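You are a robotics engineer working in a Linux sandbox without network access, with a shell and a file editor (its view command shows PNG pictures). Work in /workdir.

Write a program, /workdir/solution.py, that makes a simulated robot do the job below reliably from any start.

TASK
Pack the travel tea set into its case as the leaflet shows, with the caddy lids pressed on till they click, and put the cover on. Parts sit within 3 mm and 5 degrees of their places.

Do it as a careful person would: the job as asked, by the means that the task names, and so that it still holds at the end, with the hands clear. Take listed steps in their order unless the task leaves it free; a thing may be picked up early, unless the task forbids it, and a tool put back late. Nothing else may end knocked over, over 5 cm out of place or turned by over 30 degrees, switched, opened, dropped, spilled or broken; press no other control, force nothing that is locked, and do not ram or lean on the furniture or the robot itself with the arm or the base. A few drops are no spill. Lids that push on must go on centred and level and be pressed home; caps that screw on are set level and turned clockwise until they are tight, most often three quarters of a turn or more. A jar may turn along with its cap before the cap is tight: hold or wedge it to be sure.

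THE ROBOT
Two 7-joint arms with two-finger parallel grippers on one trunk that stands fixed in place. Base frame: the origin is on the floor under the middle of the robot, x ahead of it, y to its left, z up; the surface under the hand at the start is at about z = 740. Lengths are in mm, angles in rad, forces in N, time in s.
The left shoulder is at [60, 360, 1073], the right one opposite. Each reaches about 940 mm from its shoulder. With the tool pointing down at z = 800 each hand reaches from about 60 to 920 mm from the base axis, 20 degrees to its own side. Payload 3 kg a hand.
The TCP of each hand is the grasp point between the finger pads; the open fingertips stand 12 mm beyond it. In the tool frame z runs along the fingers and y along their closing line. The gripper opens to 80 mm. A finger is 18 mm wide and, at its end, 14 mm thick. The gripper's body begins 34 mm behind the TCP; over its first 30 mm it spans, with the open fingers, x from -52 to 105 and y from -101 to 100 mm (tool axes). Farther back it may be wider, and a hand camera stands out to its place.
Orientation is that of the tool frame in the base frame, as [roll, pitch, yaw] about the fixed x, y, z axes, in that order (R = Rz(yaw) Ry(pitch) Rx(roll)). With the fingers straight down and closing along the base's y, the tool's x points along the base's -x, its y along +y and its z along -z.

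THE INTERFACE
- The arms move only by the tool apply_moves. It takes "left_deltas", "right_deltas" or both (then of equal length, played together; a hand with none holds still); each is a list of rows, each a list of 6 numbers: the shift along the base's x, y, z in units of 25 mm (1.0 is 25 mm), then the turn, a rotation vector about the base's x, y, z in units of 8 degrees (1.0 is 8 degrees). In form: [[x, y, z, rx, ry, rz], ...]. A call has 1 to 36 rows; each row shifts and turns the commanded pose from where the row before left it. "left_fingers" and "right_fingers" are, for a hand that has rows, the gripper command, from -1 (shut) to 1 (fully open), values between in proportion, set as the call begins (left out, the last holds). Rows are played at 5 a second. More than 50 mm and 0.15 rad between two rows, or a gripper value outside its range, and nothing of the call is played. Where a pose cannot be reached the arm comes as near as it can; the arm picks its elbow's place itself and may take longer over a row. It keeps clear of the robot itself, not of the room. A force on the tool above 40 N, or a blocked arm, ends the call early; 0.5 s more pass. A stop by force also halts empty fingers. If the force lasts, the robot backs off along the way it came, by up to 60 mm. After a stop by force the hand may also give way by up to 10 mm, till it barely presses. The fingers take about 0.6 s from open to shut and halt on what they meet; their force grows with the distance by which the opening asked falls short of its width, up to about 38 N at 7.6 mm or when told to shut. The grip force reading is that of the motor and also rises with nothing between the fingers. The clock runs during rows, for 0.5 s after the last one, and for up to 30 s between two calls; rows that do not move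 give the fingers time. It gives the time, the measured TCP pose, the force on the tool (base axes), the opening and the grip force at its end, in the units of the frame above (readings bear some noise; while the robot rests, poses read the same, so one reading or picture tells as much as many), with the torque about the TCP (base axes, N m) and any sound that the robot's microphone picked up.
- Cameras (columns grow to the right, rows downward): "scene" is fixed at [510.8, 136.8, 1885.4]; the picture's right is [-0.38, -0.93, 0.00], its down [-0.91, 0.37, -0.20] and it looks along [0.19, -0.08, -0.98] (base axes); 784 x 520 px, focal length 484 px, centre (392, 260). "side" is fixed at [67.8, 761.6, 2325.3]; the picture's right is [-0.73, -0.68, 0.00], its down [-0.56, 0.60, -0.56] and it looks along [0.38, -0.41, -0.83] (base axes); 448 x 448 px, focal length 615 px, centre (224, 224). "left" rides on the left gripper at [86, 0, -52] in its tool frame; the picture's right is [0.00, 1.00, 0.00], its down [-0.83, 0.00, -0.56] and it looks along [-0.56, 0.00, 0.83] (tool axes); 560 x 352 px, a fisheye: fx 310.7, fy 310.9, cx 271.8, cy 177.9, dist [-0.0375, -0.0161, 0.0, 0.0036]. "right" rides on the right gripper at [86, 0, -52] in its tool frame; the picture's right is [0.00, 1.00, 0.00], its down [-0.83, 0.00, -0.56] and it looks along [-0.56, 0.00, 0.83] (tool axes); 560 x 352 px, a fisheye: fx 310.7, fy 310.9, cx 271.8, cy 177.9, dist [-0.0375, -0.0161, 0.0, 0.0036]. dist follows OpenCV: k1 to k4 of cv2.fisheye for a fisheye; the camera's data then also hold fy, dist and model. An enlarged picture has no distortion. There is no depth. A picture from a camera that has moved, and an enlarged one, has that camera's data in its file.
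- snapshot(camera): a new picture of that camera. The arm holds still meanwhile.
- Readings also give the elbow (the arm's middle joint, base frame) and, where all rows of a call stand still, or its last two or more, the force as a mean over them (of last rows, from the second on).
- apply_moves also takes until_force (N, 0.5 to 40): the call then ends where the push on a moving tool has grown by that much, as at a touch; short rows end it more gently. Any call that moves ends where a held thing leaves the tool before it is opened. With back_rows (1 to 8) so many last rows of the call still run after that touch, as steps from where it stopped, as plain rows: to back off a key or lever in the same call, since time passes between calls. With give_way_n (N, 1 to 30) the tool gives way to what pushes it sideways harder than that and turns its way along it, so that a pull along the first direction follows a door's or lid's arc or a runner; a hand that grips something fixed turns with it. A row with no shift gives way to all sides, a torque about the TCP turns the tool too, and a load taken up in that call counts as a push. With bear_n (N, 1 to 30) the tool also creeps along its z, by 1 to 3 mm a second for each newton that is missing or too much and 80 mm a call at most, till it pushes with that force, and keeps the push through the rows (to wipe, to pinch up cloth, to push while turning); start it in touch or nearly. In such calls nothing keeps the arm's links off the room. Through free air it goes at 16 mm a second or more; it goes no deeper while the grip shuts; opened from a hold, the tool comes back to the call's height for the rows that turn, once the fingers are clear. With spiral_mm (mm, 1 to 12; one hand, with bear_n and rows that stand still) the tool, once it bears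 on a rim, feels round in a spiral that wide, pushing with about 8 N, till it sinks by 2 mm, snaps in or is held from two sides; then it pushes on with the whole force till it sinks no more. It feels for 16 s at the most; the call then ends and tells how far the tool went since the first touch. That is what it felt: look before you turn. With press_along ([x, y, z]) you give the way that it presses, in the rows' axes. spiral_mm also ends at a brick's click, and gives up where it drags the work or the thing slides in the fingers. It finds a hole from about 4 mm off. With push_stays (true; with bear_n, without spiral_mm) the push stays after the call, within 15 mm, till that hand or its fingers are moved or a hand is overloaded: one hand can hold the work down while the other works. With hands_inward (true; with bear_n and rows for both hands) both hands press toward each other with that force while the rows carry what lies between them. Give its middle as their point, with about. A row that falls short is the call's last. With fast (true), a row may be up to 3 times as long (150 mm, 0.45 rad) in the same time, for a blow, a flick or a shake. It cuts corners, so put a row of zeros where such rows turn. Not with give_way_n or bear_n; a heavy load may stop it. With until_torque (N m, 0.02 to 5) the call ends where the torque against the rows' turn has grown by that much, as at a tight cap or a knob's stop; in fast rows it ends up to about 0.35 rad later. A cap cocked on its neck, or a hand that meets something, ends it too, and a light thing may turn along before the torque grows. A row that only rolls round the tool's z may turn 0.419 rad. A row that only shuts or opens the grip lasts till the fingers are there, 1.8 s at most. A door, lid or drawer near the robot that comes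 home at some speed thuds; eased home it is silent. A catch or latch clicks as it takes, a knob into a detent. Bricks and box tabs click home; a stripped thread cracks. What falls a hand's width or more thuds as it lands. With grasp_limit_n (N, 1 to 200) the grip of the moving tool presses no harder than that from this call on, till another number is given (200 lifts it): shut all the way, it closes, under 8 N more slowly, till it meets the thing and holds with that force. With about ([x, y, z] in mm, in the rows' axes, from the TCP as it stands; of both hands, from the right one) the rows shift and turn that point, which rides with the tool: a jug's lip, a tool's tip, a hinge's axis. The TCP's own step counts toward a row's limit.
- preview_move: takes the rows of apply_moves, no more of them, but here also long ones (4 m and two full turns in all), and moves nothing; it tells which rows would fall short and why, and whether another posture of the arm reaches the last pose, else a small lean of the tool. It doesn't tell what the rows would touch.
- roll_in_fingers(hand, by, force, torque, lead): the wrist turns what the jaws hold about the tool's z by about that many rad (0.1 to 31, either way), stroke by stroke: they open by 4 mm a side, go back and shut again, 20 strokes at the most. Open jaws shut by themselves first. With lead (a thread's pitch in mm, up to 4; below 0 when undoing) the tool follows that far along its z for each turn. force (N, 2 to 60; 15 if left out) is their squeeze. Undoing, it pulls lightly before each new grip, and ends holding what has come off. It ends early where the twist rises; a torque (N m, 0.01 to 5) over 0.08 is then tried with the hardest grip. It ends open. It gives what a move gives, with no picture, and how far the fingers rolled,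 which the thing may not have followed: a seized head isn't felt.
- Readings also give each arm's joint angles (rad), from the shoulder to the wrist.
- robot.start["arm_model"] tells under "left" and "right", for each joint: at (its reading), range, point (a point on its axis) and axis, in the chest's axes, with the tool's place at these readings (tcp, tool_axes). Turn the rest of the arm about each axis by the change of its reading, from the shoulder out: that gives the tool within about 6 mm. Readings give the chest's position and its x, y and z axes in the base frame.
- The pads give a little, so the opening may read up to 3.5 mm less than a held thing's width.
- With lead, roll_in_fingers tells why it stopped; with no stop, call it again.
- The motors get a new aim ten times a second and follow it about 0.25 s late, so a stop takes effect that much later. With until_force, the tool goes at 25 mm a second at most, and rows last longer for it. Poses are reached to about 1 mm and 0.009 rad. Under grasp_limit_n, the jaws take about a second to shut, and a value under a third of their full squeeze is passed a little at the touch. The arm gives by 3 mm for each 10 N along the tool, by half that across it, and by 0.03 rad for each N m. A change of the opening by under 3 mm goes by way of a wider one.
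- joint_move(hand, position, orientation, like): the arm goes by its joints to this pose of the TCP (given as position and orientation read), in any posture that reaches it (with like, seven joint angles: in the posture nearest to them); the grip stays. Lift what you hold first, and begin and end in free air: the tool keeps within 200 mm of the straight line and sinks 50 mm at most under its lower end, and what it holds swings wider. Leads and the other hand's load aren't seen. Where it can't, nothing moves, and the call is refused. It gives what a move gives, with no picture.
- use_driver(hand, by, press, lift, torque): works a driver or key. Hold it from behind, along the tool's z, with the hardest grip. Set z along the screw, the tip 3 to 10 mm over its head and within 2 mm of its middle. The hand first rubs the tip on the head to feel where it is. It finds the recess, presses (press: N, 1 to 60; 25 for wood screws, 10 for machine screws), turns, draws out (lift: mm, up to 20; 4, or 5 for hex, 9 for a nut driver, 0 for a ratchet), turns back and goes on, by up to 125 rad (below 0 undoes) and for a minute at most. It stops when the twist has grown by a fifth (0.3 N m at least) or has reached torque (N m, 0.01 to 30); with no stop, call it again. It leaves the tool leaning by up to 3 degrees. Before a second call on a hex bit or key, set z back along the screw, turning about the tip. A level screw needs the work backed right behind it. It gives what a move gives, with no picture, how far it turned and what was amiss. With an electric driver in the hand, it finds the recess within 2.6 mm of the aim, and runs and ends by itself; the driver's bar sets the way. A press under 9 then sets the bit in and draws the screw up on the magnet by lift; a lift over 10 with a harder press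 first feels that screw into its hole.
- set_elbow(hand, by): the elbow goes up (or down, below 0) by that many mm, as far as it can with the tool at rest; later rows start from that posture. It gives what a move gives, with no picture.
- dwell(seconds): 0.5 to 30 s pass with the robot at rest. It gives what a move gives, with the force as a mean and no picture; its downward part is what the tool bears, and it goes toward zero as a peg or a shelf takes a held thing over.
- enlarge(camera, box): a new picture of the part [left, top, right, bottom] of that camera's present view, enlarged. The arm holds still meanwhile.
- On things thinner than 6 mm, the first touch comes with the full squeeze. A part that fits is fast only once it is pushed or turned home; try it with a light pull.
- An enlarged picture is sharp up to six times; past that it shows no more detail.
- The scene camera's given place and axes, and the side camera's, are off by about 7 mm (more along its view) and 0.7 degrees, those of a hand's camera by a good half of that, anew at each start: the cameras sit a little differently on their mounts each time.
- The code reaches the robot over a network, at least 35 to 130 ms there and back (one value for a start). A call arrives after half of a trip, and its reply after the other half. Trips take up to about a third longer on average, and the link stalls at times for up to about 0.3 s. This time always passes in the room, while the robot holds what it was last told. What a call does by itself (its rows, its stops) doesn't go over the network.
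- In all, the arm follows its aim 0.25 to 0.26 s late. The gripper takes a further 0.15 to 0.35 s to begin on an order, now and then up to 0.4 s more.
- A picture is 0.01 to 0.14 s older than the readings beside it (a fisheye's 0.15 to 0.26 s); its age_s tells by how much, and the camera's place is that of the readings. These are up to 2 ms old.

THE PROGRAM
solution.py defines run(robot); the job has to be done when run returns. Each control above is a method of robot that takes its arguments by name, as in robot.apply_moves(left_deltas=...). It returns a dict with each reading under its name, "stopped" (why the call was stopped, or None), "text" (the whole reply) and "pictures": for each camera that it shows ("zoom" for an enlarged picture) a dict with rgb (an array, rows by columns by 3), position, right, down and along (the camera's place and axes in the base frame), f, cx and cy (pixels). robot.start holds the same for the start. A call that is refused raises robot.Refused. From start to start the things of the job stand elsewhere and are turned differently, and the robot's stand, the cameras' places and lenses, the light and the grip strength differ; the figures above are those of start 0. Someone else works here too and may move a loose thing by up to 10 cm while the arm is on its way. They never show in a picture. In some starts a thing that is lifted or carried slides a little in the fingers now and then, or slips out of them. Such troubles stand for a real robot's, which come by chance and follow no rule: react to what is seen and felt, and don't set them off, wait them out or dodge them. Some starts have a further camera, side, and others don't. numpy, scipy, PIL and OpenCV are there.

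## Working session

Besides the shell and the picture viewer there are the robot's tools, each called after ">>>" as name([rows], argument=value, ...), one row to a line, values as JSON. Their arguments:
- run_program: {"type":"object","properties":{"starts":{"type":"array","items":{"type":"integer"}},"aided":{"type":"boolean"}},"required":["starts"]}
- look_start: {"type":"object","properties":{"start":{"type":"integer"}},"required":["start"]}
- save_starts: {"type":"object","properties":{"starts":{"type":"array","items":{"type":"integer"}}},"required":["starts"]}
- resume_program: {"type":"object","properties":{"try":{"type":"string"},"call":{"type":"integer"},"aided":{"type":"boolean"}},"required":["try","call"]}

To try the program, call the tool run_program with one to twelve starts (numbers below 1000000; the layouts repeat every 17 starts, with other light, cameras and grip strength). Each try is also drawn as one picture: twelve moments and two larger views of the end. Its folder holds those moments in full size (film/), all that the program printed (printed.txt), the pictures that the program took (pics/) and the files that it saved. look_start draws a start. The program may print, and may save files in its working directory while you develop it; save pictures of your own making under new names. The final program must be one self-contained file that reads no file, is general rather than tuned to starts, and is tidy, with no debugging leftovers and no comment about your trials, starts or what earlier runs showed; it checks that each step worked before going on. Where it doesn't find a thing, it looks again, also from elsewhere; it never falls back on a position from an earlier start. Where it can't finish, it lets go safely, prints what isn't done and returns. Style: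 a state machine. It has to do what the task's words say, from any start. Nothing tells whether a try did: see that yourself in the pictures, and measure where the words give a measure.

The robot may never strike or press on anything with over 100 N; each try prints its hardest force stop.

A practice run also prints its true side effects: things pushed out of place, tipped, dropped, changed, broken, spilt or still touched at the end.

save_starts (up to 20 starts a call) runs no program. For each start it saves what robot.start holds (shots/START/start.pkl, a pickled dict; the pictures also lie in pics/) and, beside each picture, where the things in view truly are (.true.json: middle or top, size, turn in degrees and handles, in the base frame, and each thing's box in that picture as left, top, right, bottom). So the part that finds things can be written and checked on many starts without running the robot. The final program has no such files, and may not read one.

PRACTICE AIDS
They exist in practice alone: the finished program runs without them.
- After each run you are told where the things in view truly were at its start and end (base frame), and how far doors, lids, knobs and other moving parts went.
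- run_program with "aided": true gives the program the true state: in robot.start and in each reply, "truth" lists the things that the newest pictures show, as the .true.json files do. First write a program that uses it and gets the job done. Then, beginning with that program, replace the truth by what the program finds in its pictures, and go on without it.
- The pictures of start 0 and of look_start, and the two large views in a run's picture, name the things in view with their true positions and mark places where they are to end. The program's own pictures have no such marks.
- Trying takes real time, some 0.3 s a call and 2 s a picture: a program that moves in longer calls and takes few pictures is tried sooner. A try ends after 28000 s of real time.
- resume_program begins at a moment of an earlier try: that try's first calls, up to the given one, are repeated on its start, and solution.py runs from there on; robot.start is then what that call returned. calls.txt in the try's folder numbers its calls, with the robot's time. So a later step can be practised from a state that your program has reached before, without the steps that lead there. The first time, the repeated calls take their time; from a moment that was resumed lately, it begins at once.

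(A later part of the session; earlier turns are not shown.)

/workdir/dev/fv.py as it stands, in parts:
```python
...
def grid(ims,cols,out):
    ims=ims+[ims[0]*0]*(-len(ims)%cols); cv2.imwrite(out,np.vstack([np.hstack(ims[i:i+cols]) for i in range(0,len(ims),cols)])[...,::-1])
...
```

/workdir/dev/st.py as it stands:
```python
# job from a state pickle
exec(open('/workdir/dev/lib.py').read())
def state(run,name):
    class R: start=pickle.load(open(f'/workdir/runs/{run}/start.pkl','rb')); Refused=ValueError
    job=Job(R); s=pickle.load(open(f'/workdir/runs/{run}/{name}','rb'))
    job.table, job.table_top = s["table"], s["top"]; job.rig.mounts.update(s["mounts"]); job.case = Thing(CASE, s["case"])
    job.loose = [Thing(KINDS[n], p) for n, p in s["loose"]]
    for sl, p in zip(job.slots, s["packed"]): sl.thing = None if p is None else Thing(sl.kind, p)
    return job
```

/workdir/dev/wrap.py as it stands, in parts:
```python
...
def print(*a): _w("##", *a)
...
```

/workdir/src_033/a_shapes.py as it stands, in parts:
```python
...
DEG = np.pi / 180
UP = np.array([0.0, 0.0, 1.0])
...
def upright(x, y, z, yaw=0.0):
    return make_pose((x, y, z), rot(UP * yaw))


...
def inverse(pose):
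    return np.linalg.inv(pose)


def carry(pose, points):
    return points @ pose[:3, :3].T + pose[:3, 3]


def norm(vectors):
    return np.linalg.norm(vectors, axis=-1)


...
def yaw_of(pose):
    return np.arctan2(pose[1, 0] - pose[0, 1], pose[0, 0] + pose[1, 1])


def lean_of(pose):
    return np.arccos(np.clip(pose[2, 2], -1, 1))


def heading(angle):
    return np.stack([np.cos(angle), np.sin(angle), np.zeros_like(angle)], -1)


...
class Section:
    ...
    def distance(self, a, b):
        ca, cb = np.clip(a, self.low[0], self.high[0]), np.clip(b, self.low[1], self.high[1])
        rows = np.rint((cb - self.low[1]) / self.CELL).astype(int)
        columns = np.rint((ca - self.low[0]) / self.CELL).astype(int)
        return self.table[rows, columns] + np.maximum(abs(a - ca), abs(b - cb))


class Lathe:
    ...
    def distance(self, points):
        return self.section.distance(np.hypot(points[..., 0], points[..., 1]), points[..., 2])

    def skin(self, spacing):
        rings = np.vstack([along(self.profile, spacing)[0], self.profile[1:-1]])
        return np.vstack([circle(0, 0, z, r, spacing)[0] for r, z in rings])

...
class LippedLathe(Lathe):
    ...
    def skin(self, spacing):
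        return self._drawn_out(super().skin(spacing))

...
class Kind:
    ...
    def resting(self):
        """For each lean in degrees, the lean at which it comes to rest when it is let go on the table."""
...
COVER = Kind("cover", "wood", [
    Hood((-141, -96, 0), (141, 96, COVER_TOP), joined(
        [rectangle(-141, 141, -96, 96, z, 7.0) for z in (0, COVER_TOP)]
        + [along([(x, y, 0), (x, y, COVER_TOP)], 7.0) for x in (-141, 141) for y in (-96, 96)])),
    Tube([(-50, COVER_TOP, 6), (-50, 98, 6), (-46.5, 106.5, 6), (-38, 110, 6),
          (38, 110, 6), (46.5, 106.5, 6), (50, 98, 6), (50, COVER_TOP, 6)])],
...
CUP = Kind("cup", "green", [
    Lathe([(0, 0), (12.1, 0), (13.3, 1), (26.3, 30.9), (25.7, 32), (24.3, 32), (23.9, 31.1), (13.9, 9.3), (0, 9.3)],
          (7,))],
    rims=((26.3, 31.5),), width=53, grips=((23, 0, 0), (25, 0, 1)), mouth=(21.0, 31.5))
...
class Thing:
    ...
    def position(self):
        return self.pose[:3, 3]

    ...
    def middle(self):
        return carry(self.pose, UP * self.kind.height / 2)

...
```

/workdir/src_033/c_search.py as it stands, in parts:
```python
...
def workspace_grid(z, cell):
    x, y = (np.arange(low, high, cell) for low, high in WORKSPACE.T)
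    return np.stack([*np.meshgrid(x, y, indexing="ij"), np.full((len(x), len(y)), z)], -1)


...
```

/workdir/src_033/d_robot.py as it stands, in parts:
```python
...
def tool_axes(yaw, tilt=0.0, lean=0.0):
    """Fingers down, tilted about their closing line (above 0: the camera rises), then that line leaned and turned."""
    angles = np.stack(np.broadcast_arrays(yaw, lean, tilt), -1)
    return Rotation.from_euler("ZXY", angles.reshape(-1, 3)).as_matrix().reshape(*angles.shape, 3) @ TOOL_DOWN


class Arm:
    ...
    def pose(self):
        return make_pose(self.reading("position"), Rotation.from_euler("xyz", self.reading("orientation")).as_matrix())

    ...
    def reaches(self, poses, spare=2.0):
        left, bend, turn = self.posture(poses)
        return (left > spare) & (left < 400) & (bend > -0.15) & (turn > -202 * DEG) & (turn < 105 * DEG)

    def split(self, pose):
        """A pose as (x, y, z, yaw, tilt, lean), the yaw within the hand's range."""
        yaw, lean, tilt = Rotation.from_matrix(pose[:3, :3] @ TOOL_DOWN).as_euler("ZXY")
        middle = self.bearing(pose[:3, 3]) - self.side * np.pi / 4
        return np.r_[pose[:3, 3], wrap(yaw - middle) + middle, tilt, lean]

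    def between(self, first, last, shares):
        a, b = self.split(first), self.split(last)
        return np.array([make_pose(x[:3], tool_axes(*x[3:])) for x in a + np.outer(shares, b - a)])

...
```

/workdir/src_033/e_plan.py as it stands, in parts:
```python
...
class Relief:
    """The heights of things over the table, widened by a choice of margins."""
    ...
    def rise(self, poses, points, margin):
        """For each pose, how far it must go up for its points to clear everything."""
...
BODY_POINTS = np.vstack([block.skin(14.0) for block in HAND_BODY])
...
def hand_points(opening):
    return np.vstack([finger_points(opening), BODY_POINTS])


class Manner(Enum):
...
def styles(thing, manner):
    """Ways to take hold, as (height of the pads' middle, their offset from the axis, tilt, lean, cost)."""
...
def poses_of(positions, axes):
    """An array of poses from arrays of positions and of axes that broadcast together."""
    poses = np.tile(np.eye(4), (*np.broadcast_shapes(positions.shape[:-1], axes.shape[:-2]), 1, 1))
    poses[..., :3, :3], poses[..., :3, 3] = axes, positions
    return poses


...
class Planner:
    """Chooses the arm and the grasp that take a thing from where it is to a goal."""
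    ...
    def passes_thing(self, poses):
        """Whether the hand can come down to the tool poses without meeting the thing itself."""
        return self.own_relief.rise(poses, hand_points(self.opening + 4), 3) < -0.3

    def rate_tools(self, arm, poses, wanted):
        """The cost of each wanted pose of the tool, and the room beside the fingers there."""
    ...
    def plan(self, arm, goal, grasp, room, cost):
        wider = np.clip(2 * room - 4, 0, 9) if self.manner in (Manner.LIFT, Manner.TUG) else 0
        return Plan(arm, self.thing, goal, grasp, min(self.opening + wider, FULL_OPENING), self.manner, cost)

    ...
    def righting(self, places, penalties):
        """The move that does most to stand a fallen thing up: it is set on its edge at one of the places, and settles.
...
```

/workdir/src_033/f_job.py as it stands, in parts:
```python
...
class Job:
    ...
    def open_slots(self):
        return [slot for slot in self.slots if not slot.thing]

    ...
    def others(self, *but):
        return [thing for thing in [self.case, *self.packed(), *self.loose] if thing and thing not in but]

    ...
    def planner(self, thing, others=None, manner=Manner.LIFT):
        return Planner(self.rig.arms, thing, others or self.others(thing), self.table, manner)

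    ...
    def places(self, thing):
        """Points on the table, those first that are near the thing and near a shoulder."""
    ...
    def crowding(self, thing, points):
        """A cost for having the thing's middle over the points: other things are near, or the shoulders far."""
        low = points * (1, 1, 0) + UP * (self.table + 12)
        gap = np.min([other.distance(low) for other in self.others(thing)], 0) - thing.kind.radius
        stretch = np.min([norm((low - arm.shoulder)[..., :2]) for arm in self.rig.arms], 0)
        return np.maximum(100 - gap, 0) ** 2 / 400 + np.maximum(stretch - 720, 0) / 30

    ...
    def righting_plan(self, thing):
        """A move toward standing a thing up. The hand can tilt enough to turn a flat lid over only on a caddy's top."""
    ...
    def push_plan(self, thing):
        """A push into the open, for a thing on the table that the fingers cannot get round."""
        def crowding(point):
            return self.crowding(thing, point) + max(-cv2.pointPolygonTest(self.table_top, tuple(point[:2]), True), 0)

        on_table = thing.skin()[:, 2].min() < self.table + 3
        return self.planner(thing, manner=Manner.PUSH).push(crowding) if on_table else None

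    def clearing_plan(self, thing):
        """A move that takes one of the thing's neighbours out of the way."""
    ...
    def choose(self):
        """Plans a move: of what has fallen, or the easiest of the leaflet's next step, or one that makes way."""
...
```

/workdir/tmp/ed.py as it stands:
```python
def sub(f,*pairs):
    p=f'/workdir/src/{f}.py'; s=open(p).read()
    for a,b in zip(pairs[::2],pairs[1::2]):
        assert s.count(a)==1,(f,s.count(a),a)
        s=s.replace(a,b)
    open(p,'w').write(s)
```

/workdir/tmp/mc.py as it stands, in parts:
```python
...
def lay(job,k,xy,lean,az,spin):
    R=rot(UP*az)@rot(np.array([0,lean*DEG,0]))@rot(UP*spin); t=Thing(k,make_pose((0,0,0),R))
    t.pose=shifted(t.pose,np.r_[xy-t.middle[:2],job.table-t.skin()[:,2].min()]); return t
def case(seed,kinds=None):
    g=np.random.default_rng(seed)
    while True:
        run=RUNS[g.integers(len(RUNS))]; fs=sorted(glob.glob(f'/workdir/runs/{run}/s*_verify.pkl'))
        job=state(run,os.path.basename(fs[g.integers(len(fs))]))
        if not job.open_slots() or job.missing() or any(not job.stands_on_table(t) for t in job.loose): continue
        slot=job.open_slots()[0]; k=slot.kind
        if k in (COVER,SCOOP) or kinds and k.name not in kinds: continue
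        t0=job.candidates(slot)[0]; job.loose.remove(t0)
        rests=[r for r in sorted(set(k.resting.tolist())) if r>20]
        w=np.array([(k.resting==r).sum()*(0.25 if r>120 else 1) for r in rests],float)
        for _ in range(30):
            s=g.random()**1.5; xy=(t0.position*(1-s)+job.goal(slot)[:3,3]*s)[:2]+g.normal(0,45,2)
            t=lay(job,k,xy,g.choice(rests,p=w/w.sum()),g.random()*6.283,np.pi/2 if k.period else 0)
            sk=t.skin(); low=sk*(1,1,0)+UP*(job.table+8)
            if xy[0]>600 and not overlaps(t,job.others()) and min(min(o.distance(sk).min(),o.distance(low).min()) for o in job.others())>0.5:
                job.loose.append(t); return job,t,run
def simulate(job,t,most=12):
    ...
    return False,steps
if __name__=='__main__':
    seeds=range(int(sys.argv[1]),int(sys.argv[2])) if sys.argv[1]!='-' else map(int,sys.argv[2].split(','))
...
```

```bash
cd /workdir && cat > tmp/q3.py <<'EOF'
import sys; argv=sys.argv[1:]
exec(open('/workdir/tmp/mc.py').read().split("if __name__")[0])
ims=[]
for seed in map(int,argv[0].split(',')):
    job,t,run=case(seed)
    R=Relief(job.others(t),job.table); O=Relief([t],job.table)
    h=np.clip((R.heights-job.table)*2.2+40*(R.heights>job.table+1),0,255).astype(np.uint8); im=np.dstack([h]*3)
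    m=O.heights>job.table+.5; im[m]=np.c_[np.clip((O.heights[m]-job.table)*4+40,0,255),np.zeros((m.sum(),2))]
    c=(t.middle[:2]-R.low).astype(int); im=np.pad(im,((200,200),(200,200),(0,0)))[c[0]+50:c[0]+350,c[1]+50:c[1]+350][::-1,::-1].copy()
    P=job.planner(t); s=' '.join(f"{a.name[0]}{np.isfinite(cc).sum()}/{(P.prices+cc.min(1)).min():.0f}" for a,(cc,r) in P.picks.items())
    cv2.putText(im,f"{seed} {t.kind.name} l{lean_of(t.pose)/DEG:.0f} u{P.usable.sum()} {s}",(3,12),0,.42,(255,255,0)); im[0]=im[:,0]=90; ims.append(im)
grid(ims,4,'/workdir/tmp/m.png')
EOF
python tmp/q3.py 24,31,51,65,103,155,168,13,55,76,104,100,124,174,197,198
```

```text
(no output)
```

View /workdir/tmp/m.png

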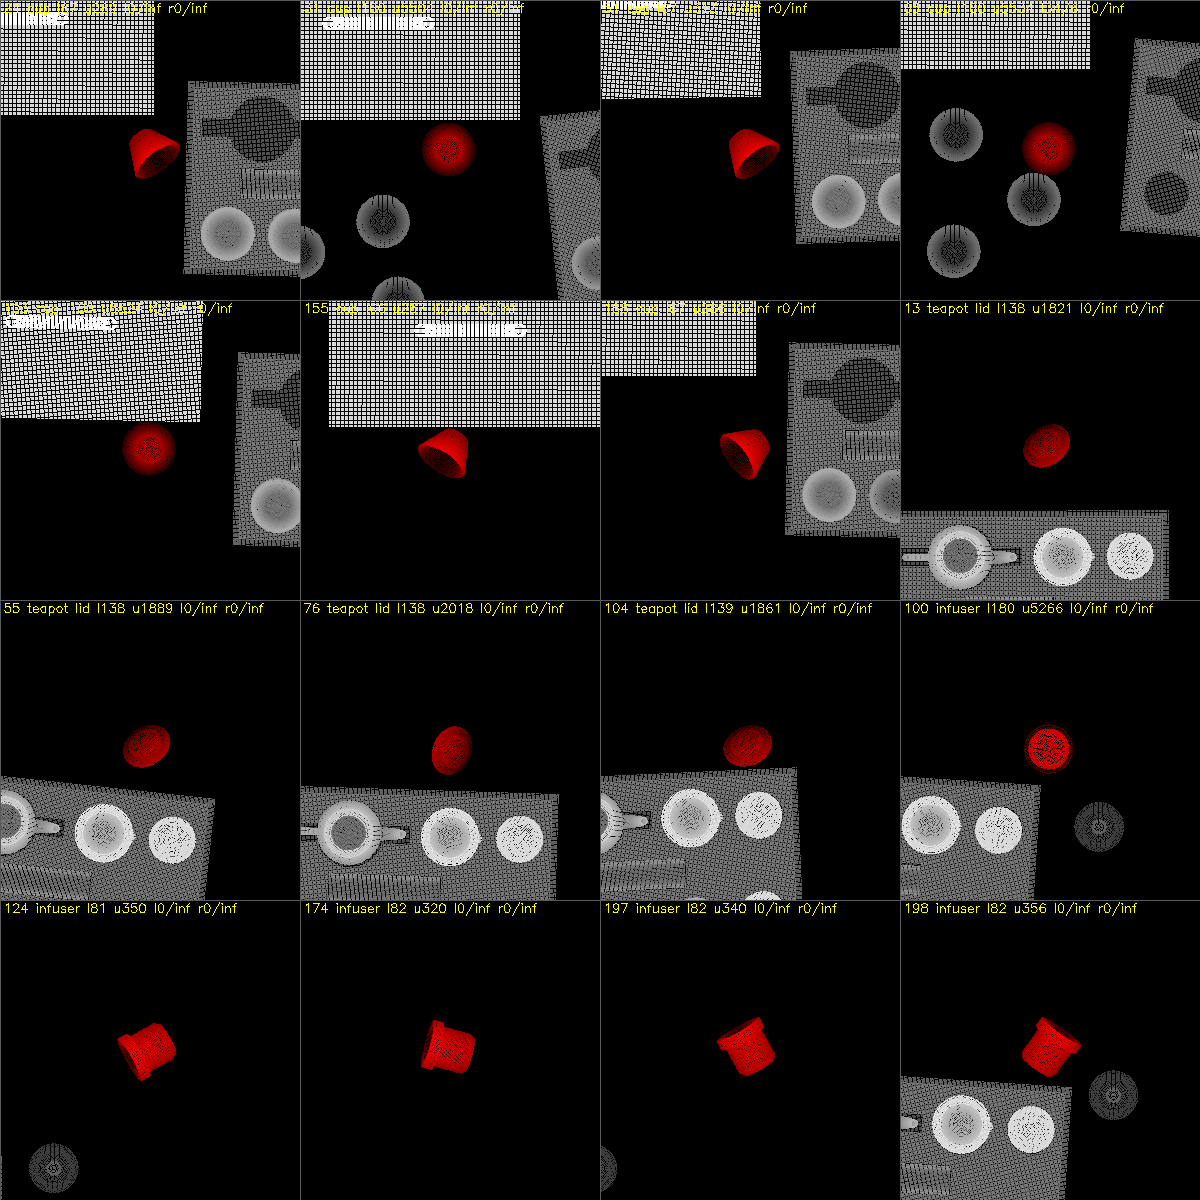

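```bash
cd /workdir/tmp && cat > e40.py <<'EOF'
from ed import sub
sub("e_plan",
'''        gaps, heights, yaws, tilts = (grid.ravel() for grid in np.meshgrid(
            range(24, 76, 4), (self.table + 17, thing.middle[2] + 11), range(0, 360, 30), range(-26, 43, 13)))
''','''        gaps, yaws, tilts = (grid.ravel() for grid in np.mgrid[12:76:4, 0:360:20, -30:51:10])
''',
'''            behind = thing.middle * (1, 1, 0) - np.outer(gaps, way) + np.outer(heights, UP)
            tools = poses_of(behind, tool_axes(yaws * DEG, tilts * DEG))
            usable = self.passes_thing(tools)
            for arm in self.arms:
                costs, room = self.rate_tools(arm, tools, usable)
                best = (costs + gaps / 8).argmin()
''','''            tools = poses_of(thing.middle - np.outer(gaps, way), tool_axes(yaws * DEG, tilts * DEG))
            tools[:, 2, 3] += np.max([self.own_relief.rise(tools, hand_points(4.0), 3) + 0.5,
                                      self.relief.rise(tools, self.fingers, 3) + 5,
                                      self.relief.rise(tools, BODY_POINTS, 10) + 5], 0)
            through = poses_of(tools[:, :3, 3] + np.outer(gaps, way), tools[:, :3, :3])
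            bite = self.own_relief.rise(through, self.fingers, 1)
            for arm in self.arms:
                costs, room = self.rate_tools(arm, tools, bite > 7)
                costs += np.maximum(25 - bite, 0) / 2
                best = (costs + gaps / 8).argmin()
''')
sub("f_job",
'''        def distance(pose):
            return norm(pose[:3, 3] - thing.position)

        neighbours = [other for other in self.loose if other.kind is not COVER and 0 < distance(other.pose) < 150]
        for other in sorted(neighbours, key=lambda other: distance(other.pose)):
            goal = self.goal(next(slot for slot in self.open_slots() if slot.kind is other.kind))
            for far in (210, distance(other.pose) + 45):
                spots = [spot for spot in self.spots(other) if distance(spot) > far]
''','''        def gap(other):
            return other.distance(thing.middle)

        for other in sorted((other for other in self.loose if other is not thing and gap(other) < 125), key=gap):
            goal = self.goal(next(slot for slot in self.open_slots() if slot.kind is other.kind))
            for far in (185, gap(other) + 45):
                spots = [spot for spot in self.spots(other) if gap(Thing(other.kind, spot)) > far]
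''',
'''tuple(spot[:2]), True) > 0]''','''tuple(spot[:2]), True) > 25]''',
'''        """Upright poses for the thing on the table."""
        turns = np.array([0, -25, 25, -50, 50] if thing.kind.period else [0]) * DEG
        return [upright(*place, yaw_of(thing.pose) + turn) for place in self.places(thing) for turn in turns]
''','''        """Upright poses for the thing on the table, in which it keeps away from the leaflet at the back."""
        turns = np.array([0, -25, 25, -50, 50] if thing.kind.period else [0]) * DEG
        spots = [upright(*place, yaw_of(thing.pose) + turn) for place in self.places(thing) for turn in turns]
        return [spot for spot in spots if carry(spot, thing.kind.skin)[:, 0].max() < self.table_top[..., 0].max()]
''',
'''            return self.crowding(thing, point) + max(-cv2.pointPolygonTest(self.table_top, tuple(point[:2]), True), 0)
''','''            return self.crowding(thing, point) + max(25 - cv2.pointPolygonTest(self.table_top, tuple(point[:2]), True), 0)
''',
'''np.float32([thing.position[:2] for thing in self.others()]))''','''np.float32(np.vstack([thing.skin()[:, :2] for thing in self.others()])))''')
EOF
python e40.py && cd .. && B=$(cat tmp/mc_a.txt | awk '$2=="BAD"{print $1}' | paste -sd,) && C=$(cat tmp/mc_b.txt | awk '$2=="BAD"{print $1}' | paste -sd,) && echo $B $C > tmp/bad.txt && (timeout 560 python tmp/mc.py - $B > tmp/mc_c.txt 2>&1 & timeout 560 python tmp/mc.py - $C > tmp/mc_d.txt 2>&1; wait); cat tmp/mc_c.txt tmp/mc_d.txt | cut -c1-200
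```

```text
0 BAD teapot [ 961. -255.] lean116 d907 face-38 gap49  1s
1 BAD caddy lid [ 699. -239.] lean91 d651 face142 gap8 r:LIFT(teapot lid):0:c1 3s
13 BAD teapot lid [900. -91.] lean138 d882 face-162 gap44  1s
15 BAD teapot [ 933. -188.] lean180 d890 face108 gap17 r:LIFT:121:c47 r:LIFT:57:c37 1s
23 BAD teapot [ 923. -196.] lean91 d878 face139 gap45 r:LIFT(teapot lid):0:c1 3s
24 OK  cup [794. 113.] lean67 d774 face-125 gap7 r:PUSH:67:c-28 l:LIFT:15:c4 l:LIFT:0:c1 1s
27 BAD teapot [ 926. -258.] lean180 d872 face-82 gap28 r:LIFT:91:c36 1s
31 BAD cup [799. 180.] lean180 d761 face-102 gap4 l:LIFT(cup):0:c10 4s
37 BAD teapot [ 877. -271.] lean55 d822 face125 gap31 r:PUSH:55:c-20 r:LIFT(teapot lid):0:c1 r:PUSH:55:c-5 r:PUSH:55:c-3 r:PUSH:55:c-6 5s
43 BAD teapot [ 896. -322.] lean91 d837 face78 gap30 r:LIFT(teapot lid):0:c1 r:LIFT(infuser):0:c3 4s
51 OK  cup [764. 134.] lean67 d739 face-124 gap15 l:PUSH:67:c-17 l:LIFT:17:c6 l:LIFT:0:c1 1s
52 BAD teapot [ 897. -184.] lean91 d855 face-23 gap17 r:LIFT(teapot lid):0:c2 3s
55 BAD teapot lid [ 899. -149.] lean138 d865 face-160 gap24  1s
57 BAD teapot [ 918. -187.] lean90 d875 face45 gap25 r:LIFT(teapot lid):0:c2 2s
59 BAD pitcher [ 913. -153.] lean89 d878 face44 gap3 r:LIFT(teapot):0:c11 2s
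65 BAD cup [749. 151.] lean180 d720 face148 gap12 l:LIFT:175:c54 l:LIFT:175:c53 l:LIFT:175:c53 l:LIFT:175:c53 l:LIFT:175:c53 l:LIFT:175:c53 l:LIFT:175:c53 l:LIFT:175:c53 l:LIFT:175:c53 l:LIFT:175:c53 
66 BAD teapot [ 877. -335.] lean55 d817 face156 gap37 r:PUSH:55:c-5 r:LIFT(teapot lid):0:c1 r:LIFT(strainer):0:c2 r:PUSH:55:c1 4s
74 BAD caddy lid [ 679. -243.] lean91 d630 face-9 gap16  1s
76 BAD teapot lid [899. -99.] lean138 d879 face51 gap17  1s
77 BAD infuser [ 996. -353.] lean81 d936 face140 gap112  1s
86 BAD teapot [ 977. -260.] lean90 d922 face-81 gap67 r:LIFT(teapot lid):0:c2 3s
95 BAD caddy lid [ 863. -180.] lean91 d823 face159 gap13 r:LIFT(teapot):0:c6 r:LIFT(teapot lid):0:c1 5s
97 BAD teapot [ 855. -343.] lean55 d795 face-20 gap40 r:PUSH:55:c-7 r:PUSH:55:c-11 r:LIFT(infuser):0:c8 r:PUSH:55:c-7 4s
100 BAD infuser [ 908. -219.] lean180 d860 face-155 gap13 r:LIFT(teapot lid):0:c3 2s
103 BAD cup [787. 154.] lean180 d756 face53 gap2 l:LIFT(cover):0:c6 l:LIFT:173:c57 l:LIFT:177:c57 l:LIFT:177:c57 l:LIFT:177:c57 l:LIFT:177:c57 l:LIFT:177:c57 l:LIFT:177:c57 l:LIFT:177:c57 l:LIFT:177:c
104 BAD teapot lid [ 847. -143.] lean139 d816 face-173 gap4  1s
105 BAD pitcher [894. -97.] lean89 d874 face57 gap8  1s
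107 BAD teapot [ 969. -224.] lean116 d919 face74 gap23  1s
115 BAD teapot [ 739. -289.] lean90 d683 face-124 gap55 r:LIFT(teapot lid):0:c2 3s
123 BAD teapot [ 966. -247.] lean56 d913 face-75 gap79  1s
124 OK  infuser [ 944. -358.] lean81 d884 face119 gap99 r:PUSH:81:c-51 r:LIFT:21:c9 r:LIFT:0:c2 1s
128 BAD teapot [ 960. -150.] lean90 d924 face-40 gap83  1s
140 BAD teapot [ 849. -308.] lean55 d791 face-84 gap20 r:PUSH:55:c-55 r:PUSH:55:c-18 3s
148 BAD teapot [ 990. -138.] lean90 d956 face-34 gap70  1s
155 BAD cup [806. 271.] lean66 d751 face154 gap3  2s
161 BAD caddy lid [ 666. -236.] lean91 d618 face144 gap17 r:LIFT(caddy lid):0:c3 3s
163 BAD infuser [ 978. -410.] lean81 d920 face-176 gap155  1s
166 BAD teapot [ 939. -282.] lean180 d882 face-123 gap41 r:LIFT:91:c38 1s
168 OK  cup [756. 115.] lean67 d738 face145 gap18 l:PUSH:67:c-32 l:LIFT:19:c4 l:LIFT(cup):0:c1 2s
170 BAD infuser [ 960. -396.] lean82 d901 face-48 gap160  1s
174 OK  infuser [ 930. -486.] lean82 d879 face83 gap163 r:PUSH:82:c-84 r:LIFT:87:c38 r:LIFT:23:c5 r:LIFT:0:c3 2s
183 BAD teapot [ 909. -363.] lean116 d849 face131 gap30 r:LIFT(strainer):0:c2 r:LIFT(infuser):0:c7 3s
192 BAD teapot [ 912. -248.] lean56 d859 face-93 gap22 r:PUSH:56:c-7 r:PUSH:56:c-31 r:PUSH:56:c-1 r:PUSH:56:c-14 r:PUSH:56:c-11 r:PUSH:56:c-1 5s
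197 OK  infuser [ 933. -436.] lean82 d876 face35 gap154 r:PUSH:82:c-33 r:LIFT:97:c34 r:LIFT:23:c5 r:LIFT:0:c4 2s
198 BAD infuser [ 883. -184.] lean82 d842 face-48 gap10 r:LIFT(teapot lid):0:c2 3s
199 BAD teapot [ 811. -380.] lean90 d751 face-12 gap3 r:LIFT(strainer):0:c2 r:LIFT(infuser):0:c4 7s
```

```bash
cd /workdir && python - <<'EOF'
s=open('/workdir/tmp/mc.py').read()
s=s.replace("        slot=job.open_slots()[0]; k=slot.kind\n","""        slot=job.open_slots()[0]; k=slot.kind
        old=job.table_top.reshape(-1,2); job.table_top=cv2.convexHull(np.float32(np.vstack([old+25*heading(np.array(a))[:2] for a in np.arange(0,6.28,.3)]+[o.skin()[:,:2] for o in job.others()])))
""")
open('/workdir/tmp/mc.py','w').write(s)
EOF
grep -h "cup.*lean180" tmp/mc_a.txt tmp/mc_b.txt | cut -c1-170; python tmp/mc.py - 31,65,103,155,170,198,100 | cut -c1-200
cat > tmp/q4.py <<'EOF'
exec(open('/workdir/tmp/mc.py').read().split("if __name__")[0])
job,t,run=case(65)
print(CUP.resting[::5])
for i in range(2):
    P=job.planner(t)
    for a,(c,r) in P.picks.items():
        pr=P.prices+c.min(1); W=styles(t,Manner.LIFT)
        for s in np.argsort(pr)[:12]:
            if np.isfinite(pr[s]): print(a.name,W[s,0],round(W[s,2]/DEG),pr[s].round(1))
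    job.choose(); p=job.plan; print(p.goal[:3,3],lean_of(p.goal)/DEG)
    t.pose=lay(job,CUP,Thing(CUP,p.goal).middle[:2],180,0,0).pose
EOF
python tmp/q4.py
```

```text
10 OK  cup [707. 109.] lean180 d694 face73 gap5 l:LIFT:95:c39 l:LIFT:17:c4 l:LIFT(cup):0:c1 1s
31 BAD cup [799. 180.] lean180 d761 face-102 gap4 l:LIFT(cup):0:c4 2s
54 OK  cup [748. 174.] lean180 d713 face-174 gap41 l:LIFT:95:c42 l:LIFT:17:c4 l:LIFT:0:c1 1s
58 OK  cup [617. -81.] lean180 d623 face24 gap13 l:LIFT:95:c40 l:LIFT:11:c4 l:LIFT:0:c1 1s
65 BAD cup [749. 151.] lean180 d720 face148 gap12 l:LIFT:175:c59 l:LIFT:175:c58 l:LIFT:175:c58 l:LIFT:175:c58 l:LIFT:175:c58 l:LIFT:175:c58 l:LIFT:175:c58 l:LIFT:175:c58 
75 OK  cup [774. 178.] lean180 d737 face-75 gap28 l:LIFT:95:c40 l:LIFT:19:c4 l:LIFT:0:c1 1s
85 OK  cup [614. 201.] lean180 d576 face91 gap22 r:LIFT:95:c39 r:LIFT:11:c4 l:LIFT(cup):0:c0 1s
103 BAD cup [787. 154.] lean180 d756 face53 gap2  1s
172 OK  cup [712. 151.] lean180 d685 face23 gap54 l:LIFT:95:c40 l:LIFT:17:c4 r:LIFT:0:c1 1s
179 OK  cup [779. 172.] lean180 d743 face-28 gap24 l:LIFT(cup):0:c9 l:LIFT:95:c40 l:LIFT:19:c4 r:LIFT(cup):0:c0 2s
31 BAD cup [799. 180.] lean180 d761 face-102 gap4 l:LIFT(cup):0:c4 5s
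65 BAD cup [749. 151.] lean180 d720 face148 gap12 l:LIFT:175:c58 l:LIFT:175:c58 l:LIFT:175:c58 l:LIFT:175:c58 l:LIFT:175:c58 l:LIFT:175:c58 l:LIFT:175:c58 l:LIFT:175:c58 l:LIFT:175:c58 l:LIFT:175:c58 
103 OK  cup [787. 154.] lean180 d756 face53 gap2 l:LIFT(cover):0:c4 l:LIFT:179:c53 l:LIFT:95:c41 l:LIFT:11:c4 r:LIFT:0:c2 3s
155 OK  cup [806. 271.] lean66 d751 face154 gap3 l:PUSH:66:c-11 l:LIFT:19:c4 l:LIFT:0:c2 1s
170 BAD infuser [ 960. -396.] lean82 d901 face-48 gap160  1s
198 BAD infuser [ 883. -184.] lean82 d842 face-48 gap10 r:LIFT(teapot lid):0:c2 3s
100 BAD infuser [ 908. -219.] lean180 d860 face-155 gap13 r:LIFT(teapot lid):0:c3 3s
[  0   0   0   0   0   0   0  67  66  67  66  67  66  67  66  67  66  67  66  67  66  67  66 180 180 180 180 180 180 180 180 180 180 180 180 180 180]
left 20.4 -175 6.0
left 20.4 175 6.0
left 18.9 -175 6.6
left 18.9 175 6.6
left 18.9 165 7.1
left 18.9 -165 8.7
[761.39 140.   774.3 ] 175.00000000000009
left 20.4 175 5.7
left 20.4 -175 5.8
left 18.9 175 6.4
left 18.9 -175 6.4
left 18.9 165 6.8
[761.39 140.   774.3 ] 175.00000000000009
```

```bash
cd /workdir/tmp && cat > e41.py <<'EOF'
from ed import sub
sub("f_job",
'''        return self.planner(thing).righting(places[chosen], costs[chosen] - costs.min())
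''','''        plan = self.planner(thing).righting(places[chosen], costs[chosen] - costs.min())
        needs_room = plan and lean_of(plan.goal) > 150 * DEG
        return needs_room and self.clearing_plan(thing) or plan
''',
'''        places = [spot for spot in workspace_grid(self.table, 25.0).reshape(-1, 3)
                  if cv2.pointPolygonTest(self.table_top, tuple(spot[:2]), True) > 25]
''','''        places = [spot for spot in workspace_grid(self.table, 25.0).reshape(-1, 3) if self.overhang(spot) < 0]
''',
'''max(25 - cv2.pointPolygonTest(self.table_top, tuple(point[:2]), True), 0)''','''max(self.overhang(point), 0)''',
'''    def misfit(self, slot, thing):
''','''    def overhang(self, point):
        """How far a small thing at the point would reach beyond the part of the table that held things at first."""
        return 25 - cv2.pointPolygonTest(self.table_top, tuple(point[:2]), True)

    def misfit(self, slot, thing):
''')
EOF
python e41.py && cd .. && (timeout 560 python tmp/mc.py 0 150 > tmp/mc_c.txt 2>&1 & timeout 560 python tmp/mc.py 150 300 > tmp/mc_d.txt 2>&1; wait); cat tmp/mc_c.txt tmp/mc_d.txt | sed 's/ \[.*//' | cut -d' ' -f2- | sort | uniq -c;  grep -h -v " OK " tmp/mc_c.txt tmp/mc_d.txt | grep -v "BAD teapot \[" | cut -c1-200
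```

```text
      6 BAD caddy lid
      1 BAD cup
      6 BAD infuser
      2 BAD pitcher
      1 BAD red caddy
      1 BAD strainer
     35 BAD teapot
      7 BAD teapot lid
     21 OK  blue caddy
     41 OK  caddy lid
     94 OK  cup
     20 OK  infuser
     19 OK  pitcher
      9 OK  red caddy
     21 OK  strainer
     16 OK  teapot lid
1 BAD caddy lid [ 699. -239.] lean91 d651 face142 gap8 r:LIFT(teapot lid):0:c1 3s
6 BAD caddy lid [ 835. -207.] lean90 d790 face56 gap1 r:LIFT(teapot lid):0:c1 r:LIFT(teapot):0:c6 6s
13 BAD teapot lid [900. -91.] lean138 d882 face-162 gap44  1s
31 BAD cup [799. 180.] lean180 d761 face-102 gap4 l:LIFT(cup):0:c4 5s
55 BAD teapot lid [ 899. -149.] lean138 d865 face-160 gap24  1s
59 BAD pitcher [ 913. -153.] lean89 d878 face44 gap3 r:LIFT(teapot):0:c11 3s
74 BAD caddy lid [ 679. -243.] lean91 d630 face-9 gap16  1s
76 BAD teapot lid [899. -99.] lean138 d879 face51 gap17  1s
77 BAD infuser [ 996. -353.] lean81 d936 face140 gap112  1s
95 BAD caddy lid [ 863. -180.] lean91 d823 face159 gap13 r:LIFT(teapot):0:c6 r:LIFT(teapot lid):0:c1 5s
100 BAD infuser [ 908. -219.] lean180 d860 face-155 gap13 r:LIFT(teapot lid):0:c3 3s
104 BAD teapot lid [ 847. -143.] lean139 d816 face-173 gap4  1s
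105 BAD pitcher [894. -97.] lean89 d874 face57 gap8 r:PUSH:89:c-8 r:LIFT(teapot):0:c5 4s
161 BAD caddy lid [ 666. -236.] lean91 d618 face144 gap17 r:LIFT(caddy lid):0:c2 3s
163 BAD infuser [ 978. -410.] lean81 d920 face-176 gap155  1s
170 BAD infuser [ 960. -396.] lean82 d901 face-48 gap160  1s
198 BAD infuser [ 883. -184.] lean82 d842 face-48 gap10 r:LIFT(teapot lid):0:c2 3s
223 BAD teapot lid [922. -59.] lean139 d913 face13 gap17  1s
229 BAD teapot lid [ 940. -147.] lean138 d906 face-91 gap38  1s
235 BAD caddy lid [ 620. -199.] lean91 d583 face87 gap1  1s
245 BAD red caddy [ 747. -259.] lean91 d694 face-162 gap21 r:LIFT(caddy lid):0:c2 r:LIFT(teapot lid):0:c2 r:LIFT(pitcher):0:c3 r:LIFT(caddy lid):0:c8 9s
256 BAD strainer [ 877. -121.] lean50 d851 face109 gap16  1s
271 BAD infuser [ 917. -235.] lean82 d866 face104 gap38 r:PUSH:82:c-10 r:LIFT(teapot lid):0:c2 4s
287 BAD teapot lid [907. -77.] lean180 d893 face19 gap15  1s
```

```bash
cd /workdir && cat > tmp/q4.py <<'EOF'
exec(open('/workdir/tmp/mc.py').read().split("if __name__")[0])
job,t,run=case(245)
P=job.planner(t)
for a,(c,r) in P.picks.items():
    pr=P.prices+c.min(1); W=styles(t,Manner.LIFT)
    for s in np.argsort(pr)[:6]:
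        if np.isfinite(pr[s]): print(a.name,W[s,0],round(W[s,2]/DEG),pr[s].round(1))
_r=Planner.righting
def r(self,places,pen): print(np.c_[places,pen]); return _r(self,places,pen)
Planner.righting=r
print(job.righting_plan(t))
EOF
python tmp/q4.py; grep -h "caddy \[" tmp/mc_c.txt tmp/mc_d.txt | cut -c1-170; grep -h "caddy \[" tmp/mc_a.txt tmp/mc_b.txt | cut -c1-170
```

```text
[[ 660.    215.    740.36    0.  ]
 [ 710.    265.    740.36    0.43]
 [ 710.    340.    740.36    0.86]
 [ 735.    190.    740.36    2.02]
 [ 735.   -285.    740.36    4.09]
 [ 735.   -435.    740.36    4.11]
 [ 960.   -160.    740.36    6.71]
 [ 960.    -85.    740.36    8.53]
 [ 985.    -10.    740.36    9.34]
 [ 735.   -360.    740.36   10.88]]
None
18 OK  blue caddy [ 671. -246.] lean91 d622 face36 gap1 r:LIFT:103:c32 l:LIFT:21:c6 r:LIFT(red caddy):0:c0 2s
19 OK  blue caddy [ 736. -337.] lean91 d676 face-139 gap13 r:LIFT:17:c7 r:LIFT(red caddy):0:c0 1s
33 OK  blue caddy [ 734. -260.] lean91 d681 face121 gap15 r:LIFT:113:c32 l:LIFT:19:c5 l:LIFT:0:c1 1s
35 OK  blue caddy [ 776. -270.] lean90 d722 face-7 gap1 r:LIFT:93:c34 r:LIFT:21:c6 r:LIFT:0:c0 2s
48 OK  blue caddy [ 779. -301.] lean90 d721 face-9 gap2 r:LIFT:99:c35 r:LIFT:21:c6 r:LIFT:0:c0 2s
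49 OK  blue caddy [ 701. -327.] lean91 d642 face2 gap16 r:LIFT:129:c36 l:LIFT:21:c5 r:HOOK(teapot):0:c14 r:LIFT(red caddy):0:c0 2s
61 OK  blue caddy [ 757. -334.] lean90 d698 face-25 gap14 r:LIFT:117:c36 l:LIFT:19:c5 r:LIFT(red caddy):0:c0 2s
67 OK  red caddy [ 732. -276.] lean91 d677 face148 gap30 r:LIFT:15:c13 r:LIFT:0:c0 0s
70 OK  blue caddy [ 685. -238.] lean90 d637 face40 gap6 r:LIFT:119:c33 l:LIFT:21:c5 r:LIFT(red caddy):0:c0 2s
78 OK  red caddy [759. 253.] lean91 d707 face-45 gap37 l:LIFT:115:c41 l:LIFT:21:c6 r:LIFT:0:c1 1s
81 OK  red caddy [ 791. -289.] lean90 d734 face-115 gap9 r:LIFT:103:c30 l:LIFT:19:c5 r:LIFT:0:c2 1s
90 OK  blue caddy [ 736. -375.] lean90 d676 face-13 gap6 r:LIFT:99:c39 l:LIFT:21:c6 r:LIFT(red caddy):0:c0 1s
101 OK  blue caddy [ 713. -307.] lean91 d655 face136 gap23 r:LIFT:89:c39 r:LIFT:21:c7 r:LIFT(red caddy):0:c0 1s
129 OK  blue caddy [ 704. -270.] lean91 d650 face-83 gap15 r:LIFT:15:c13 r:LIFT(red caddy):0:c1 1s
139 OK  blue caddy [ 697. -315.] lean180 d639 face27 gap6 r:LIFT:121:c36 r:LIFT:21:c8 r:LIFT:0:c1 1s
143 OK  blue caddy [ 724. -406.] lean90 d666 face136 gap31 r:LIFT:17:c8 r:LIFT(red caddy):0:c0 1s
165 OK  red caddy [ 768. -260.] lean91 d715 face35 gap20 r:LIFT:125:c42 l:LIFT:21:c5 r:LIFT:0:c2 1s
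211 OK  red caddy [ 708. -301.] lean90 d651 face43 gap16 r:LIFT:101:c31 l:LIFT:21:c6 r:LIFT:0:c1 1s
221 OK  red caddy [ 741. -258.] lean91 d689 face-108 gap20 r:LIFT:19:c5 r:LIFT:0:c1 0s
222 OK  blue caddy [ 740. -381.] lean91 d681 face-131 gap33 r:LIFT:17:c6 r:LIFT(red caddy):0:c0 1s
238 OK  blue caddy [ 794. -292.] lean90 d737 face3 gap5 r:LIFT:129:c34 l:LIFT:21:c5 l:LIFT:0:c1 1s
243 OK  blue caddy [ 733. -256.] lean90 d681 face109 gap10 r:LIFT:117:c31 l:LIFT:19:c5 l:LIFT:0:c1 1s
245 BAD red caddy [ 747. -259.] lean91 d694 face-162 gap21 r:LIFT(caddy lid):0:c2 r:LIFT(teapot lid):0:c2 r:LIFT(pitcher):0:c3 r:LIFT(caddy lid):0:c8 9s
254 OK  red caddy [ 666. -245.] lean91 d617 face161 gap10 r:LIFT(caddy lid):0:c1 l:LIFT:17:c8 r:LIFT:0:c1 2s
263 OK  blue caddy [ 768. -259.] lean90 d715 face48 gap5 r:LIFT:105:c34 l:LIFT:21:c5 r:LIFT(red caddy):0:c1 2s
264 OK  blue caddy [ 710. -374.] lean90 d650 face-9 gap25 r:LIFT:91:c31 r:LIFT:21:c6 r:LIFT:0:c0 2s
270 OK  blue caddy [ 691. -328.] lean90 d632 face25 gap13 r:LIFT:103:c31 l:LIFT:21:c5 r:LIFT(red caddy):0:c0 1s
272 OK  red caddy [ 618. -237.] lean91 d571 face-178 gap15 l:LIFT:17:c8 r:LIFT:0:c1 1s
281 OK  red caddy [ 697. -293.] lean180 d640 face2 gap27 r:LIFT:127:c35 r:LIFT:21:c8 r:LIFT:0:c0 1s
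286 OK  blue caddy [ 695. -328.] lean90 d636 face14 gap8 r:LIFT:97:c31 l:LIFT:21:c6 r:LIFT(red caddy):0:c0 1s
290 OK  blue caddy [ 749. -399.] lean91 d690 face-37 gap10 r:LIFT:113:c32 l:LIFT:19:c5 r:LIFT(red caddy):0:c0 1s
18 OK  blue caddy [ 671. -246.] lean91 d622 face36 gap1 r:LIFT:103:c32 l:LIFT:21:c6 r:LIFT(red caddy):0:c0 1s
19 OK  blue caddy [ 736. -337.] lean91 d676 face-139 gap13 r:LIFT:17:c7 r:LIFT(red caddy):0:c0 1s
33 OK  blue caddy [ 734. -260.] lean91 d681 face121 gap15 r:LIFT:113:c32 l:LIFT:19:c5 l:LIFT:0:c1 1s
35 OK  blue caddy [ 776. -270.] lean90 d722 face-7 gap1 r:LIFT:93:c34 r:LIFT:21:c6 r:LIFT:0:c0 2s
48 OK  blue caddy [ 779. -301.] lean90 d721 face-9 gap2 r:LIFT:99:c35 r:LIFT:21:c6 r:LIFT:0:c0 1s
49 OK  blue caddy [ 701. -327.] lean91 d642 face2 gap16 r:LIFT:129:c36 l:LIFT:21:c5 r:HOOK(teapot):0:c14 r:LIFT(red caddy):0:c0 2s
61 OK  blue caddy [ 757. -334.] lean90 d698 face-25 gap14 r:LIFT:117:c36 l:LIFT:19:c5 r:LIFT(red caddy):0:c0 2s
67 OK  red caddy [ 732. -276.] lean91 d677 face148 gap30 r:LIFT:15:c13 r:LIFT:0:c0 0s
70 OK  blue caddy [ 685. -238.] lean90 d637 face40 gap6 r:LIFT:119:c33 l:LIFT:21:c5 r:LIFT(red caddy):0:c0 2s
78 OK  red caddy [759. 253.] lean91 d707 face-45 gap37 l:LIFT:115:c41 l:LIFT:21:c6 r:LIFT:0:c1 1s
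81 OK  red caddy [ 791. -289.] lean90 d734 face-115 gap9 r:LIFT:103:c30 l:LIFT:19:c5 r:LIFT:0:c2 1s
90 OK  blue caddy [ 736. -375.] lean90 d676 face-13 gap6 r:LIFT:99:c39 l:LIFT:21:c6 r:LIFT(red caddy):0:c0 1s
101 OK  blue caddy [ 713. -307.] lean91 d655 face136 gap23 r:LIFT:89:c39 r:LIFT:21:c7 r:LIFT(red caddy):0:c0 1s
129 OK  blue caddy [ 704. -270.] lean91 d650 face-83 gap15 r:LIFT:15:c13 r:LIFT(red caddy):0:c1 1s
139 OK  blue caddy [ 697. -315.] lean180 d639 face27 gap6 r:LIFT:121:c37 r:LIFT:21:c8 r:LIFT:0:c1 1s
143 OK  blue caddy [ 724. -406.] lean90 d666 face136 gap31 r:LIFT:17:c8 r:LIFT(red caddy):0:c0 1s
165 OK  red caddy [ 768. -260.] lean91 d715 face35 gap20 r:LIFT:125:c42 l:LIFT:21:c5 r:LIFT:0:c2 1s
```

```bash
cd /workdir && cat > tmp/q4.py <<'EOF'
exec(open('/workdir/tmp/mc.py').read().split("if __name__")[0])
job,t,run=case(245); ims=[]
def im():
    R=Relief(job.others(t),job.table); O=Relief([t],job.table)
    h=np.clip((R.heights-job.table)*2.2+40*(R.heights>job.table+1),0,255).astype(np.uint8); im=np.dstack([h]*3)
    m=O.heights>job.table+.5; im[m]=np.c_[np.clip((O.heights[m]-job.table)*4+40,0,255),np.zeros((m.sum(),2))]
    cv2.polylines(im,[(job.table_top.reshape(-1,2)-R.low)[:,::-1].astype(np.int32)],True,(0,200,0))
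    ims.append(im[100:600,200:1250][::-1,::-1].copy())
im(); simulate(job,t); im(); grid(ims,1,'/workdir/tmp/m.png')
EOF
python tmp/q4.py
```

```text
(no output)
```

View /workdir/tmp/m.png

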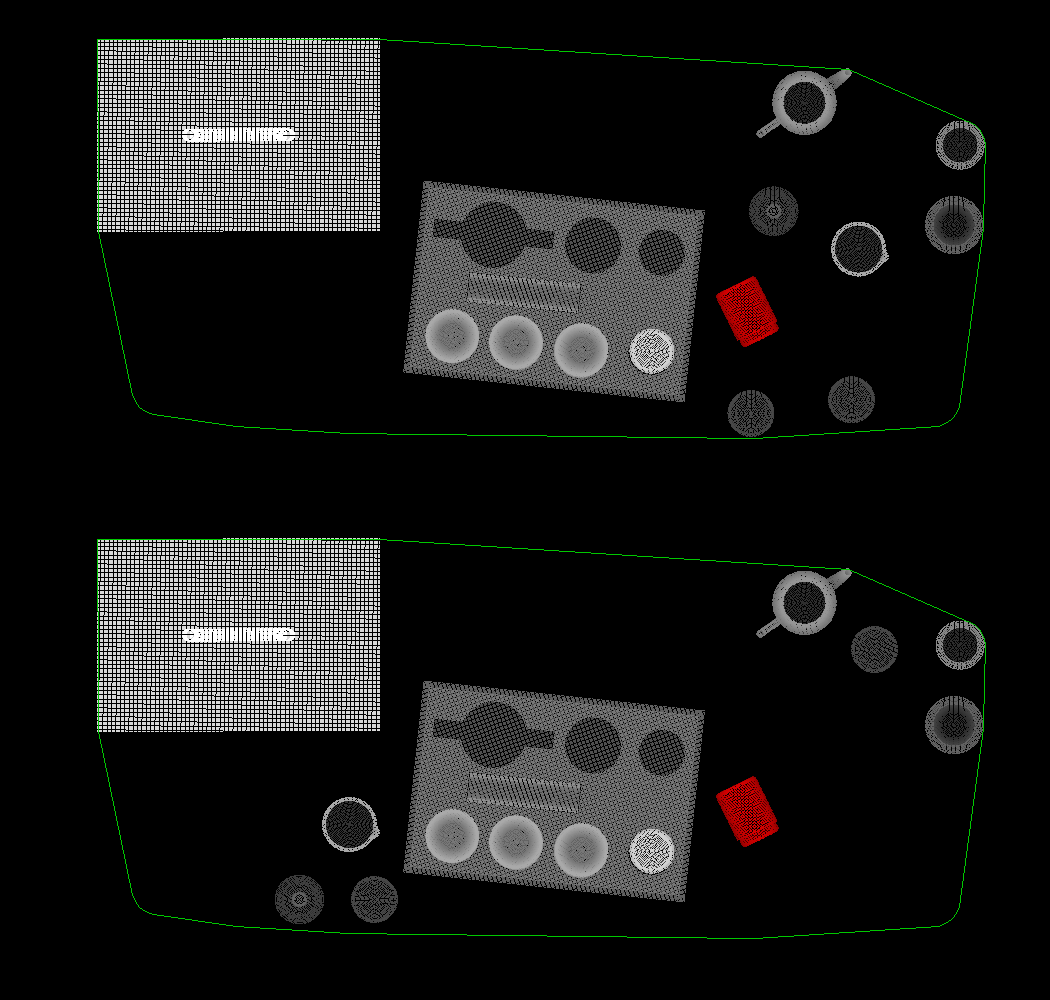

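```bash
cd /workdir && cat > tmp/q4.py <<'EOF'
exec(open('/workdir/tmp/mc.py').read().split("if __name__")[0])
job,t,run=case(245); simulate(job,t)
_w=Planner.way_is_free
def w(self,arm,start,goal,grasp,room=8):
    r=_w(self,arm,start,goal,grasp,room)
    path = arm.between(start @ grasp, goal @ grasp, np.linspace(0, 1, 16)); skin = carry(inverse(grasp), self.thing.kind.skin + UP * 3)
    print(arm.name,(goal-start)[:2,3],room,r,arm.reaches(path).all(),self.relief.rise(path[1:], skin, 8).max(),self.relief.rise(path, hand_points(self.opening), int(min(room, 8))).max()); return r
Planner.way_is_free=w
print(job.push_plan(t))
EOF
python tmp/q4.py | awk 'NR%5==0' | head -20
```

```text
right [-57.96 -15.53] 12.0 False True 0.0523681640625 21.0
right [-24.75 -24.75] 5.0 False True 0.0523681640625 -3.46087646484375
right [-42.5  -73.61] 5.0 False True 0.0523681640625 -7.75018310546875
right [  0. -60.] 5.0 False True 0.0523681640625 -4.99993896484375
right [ 17.5  -30.31] 5.0 False True 0.0523681640625 -5.0
right [ 60.1 -60.1] 12.0 False True 0.0523681640625 -5.9217529296875
right [ 51.96 -30.  ] 12.0 False True 0.0523681640625 -16.2003173828125
None
```

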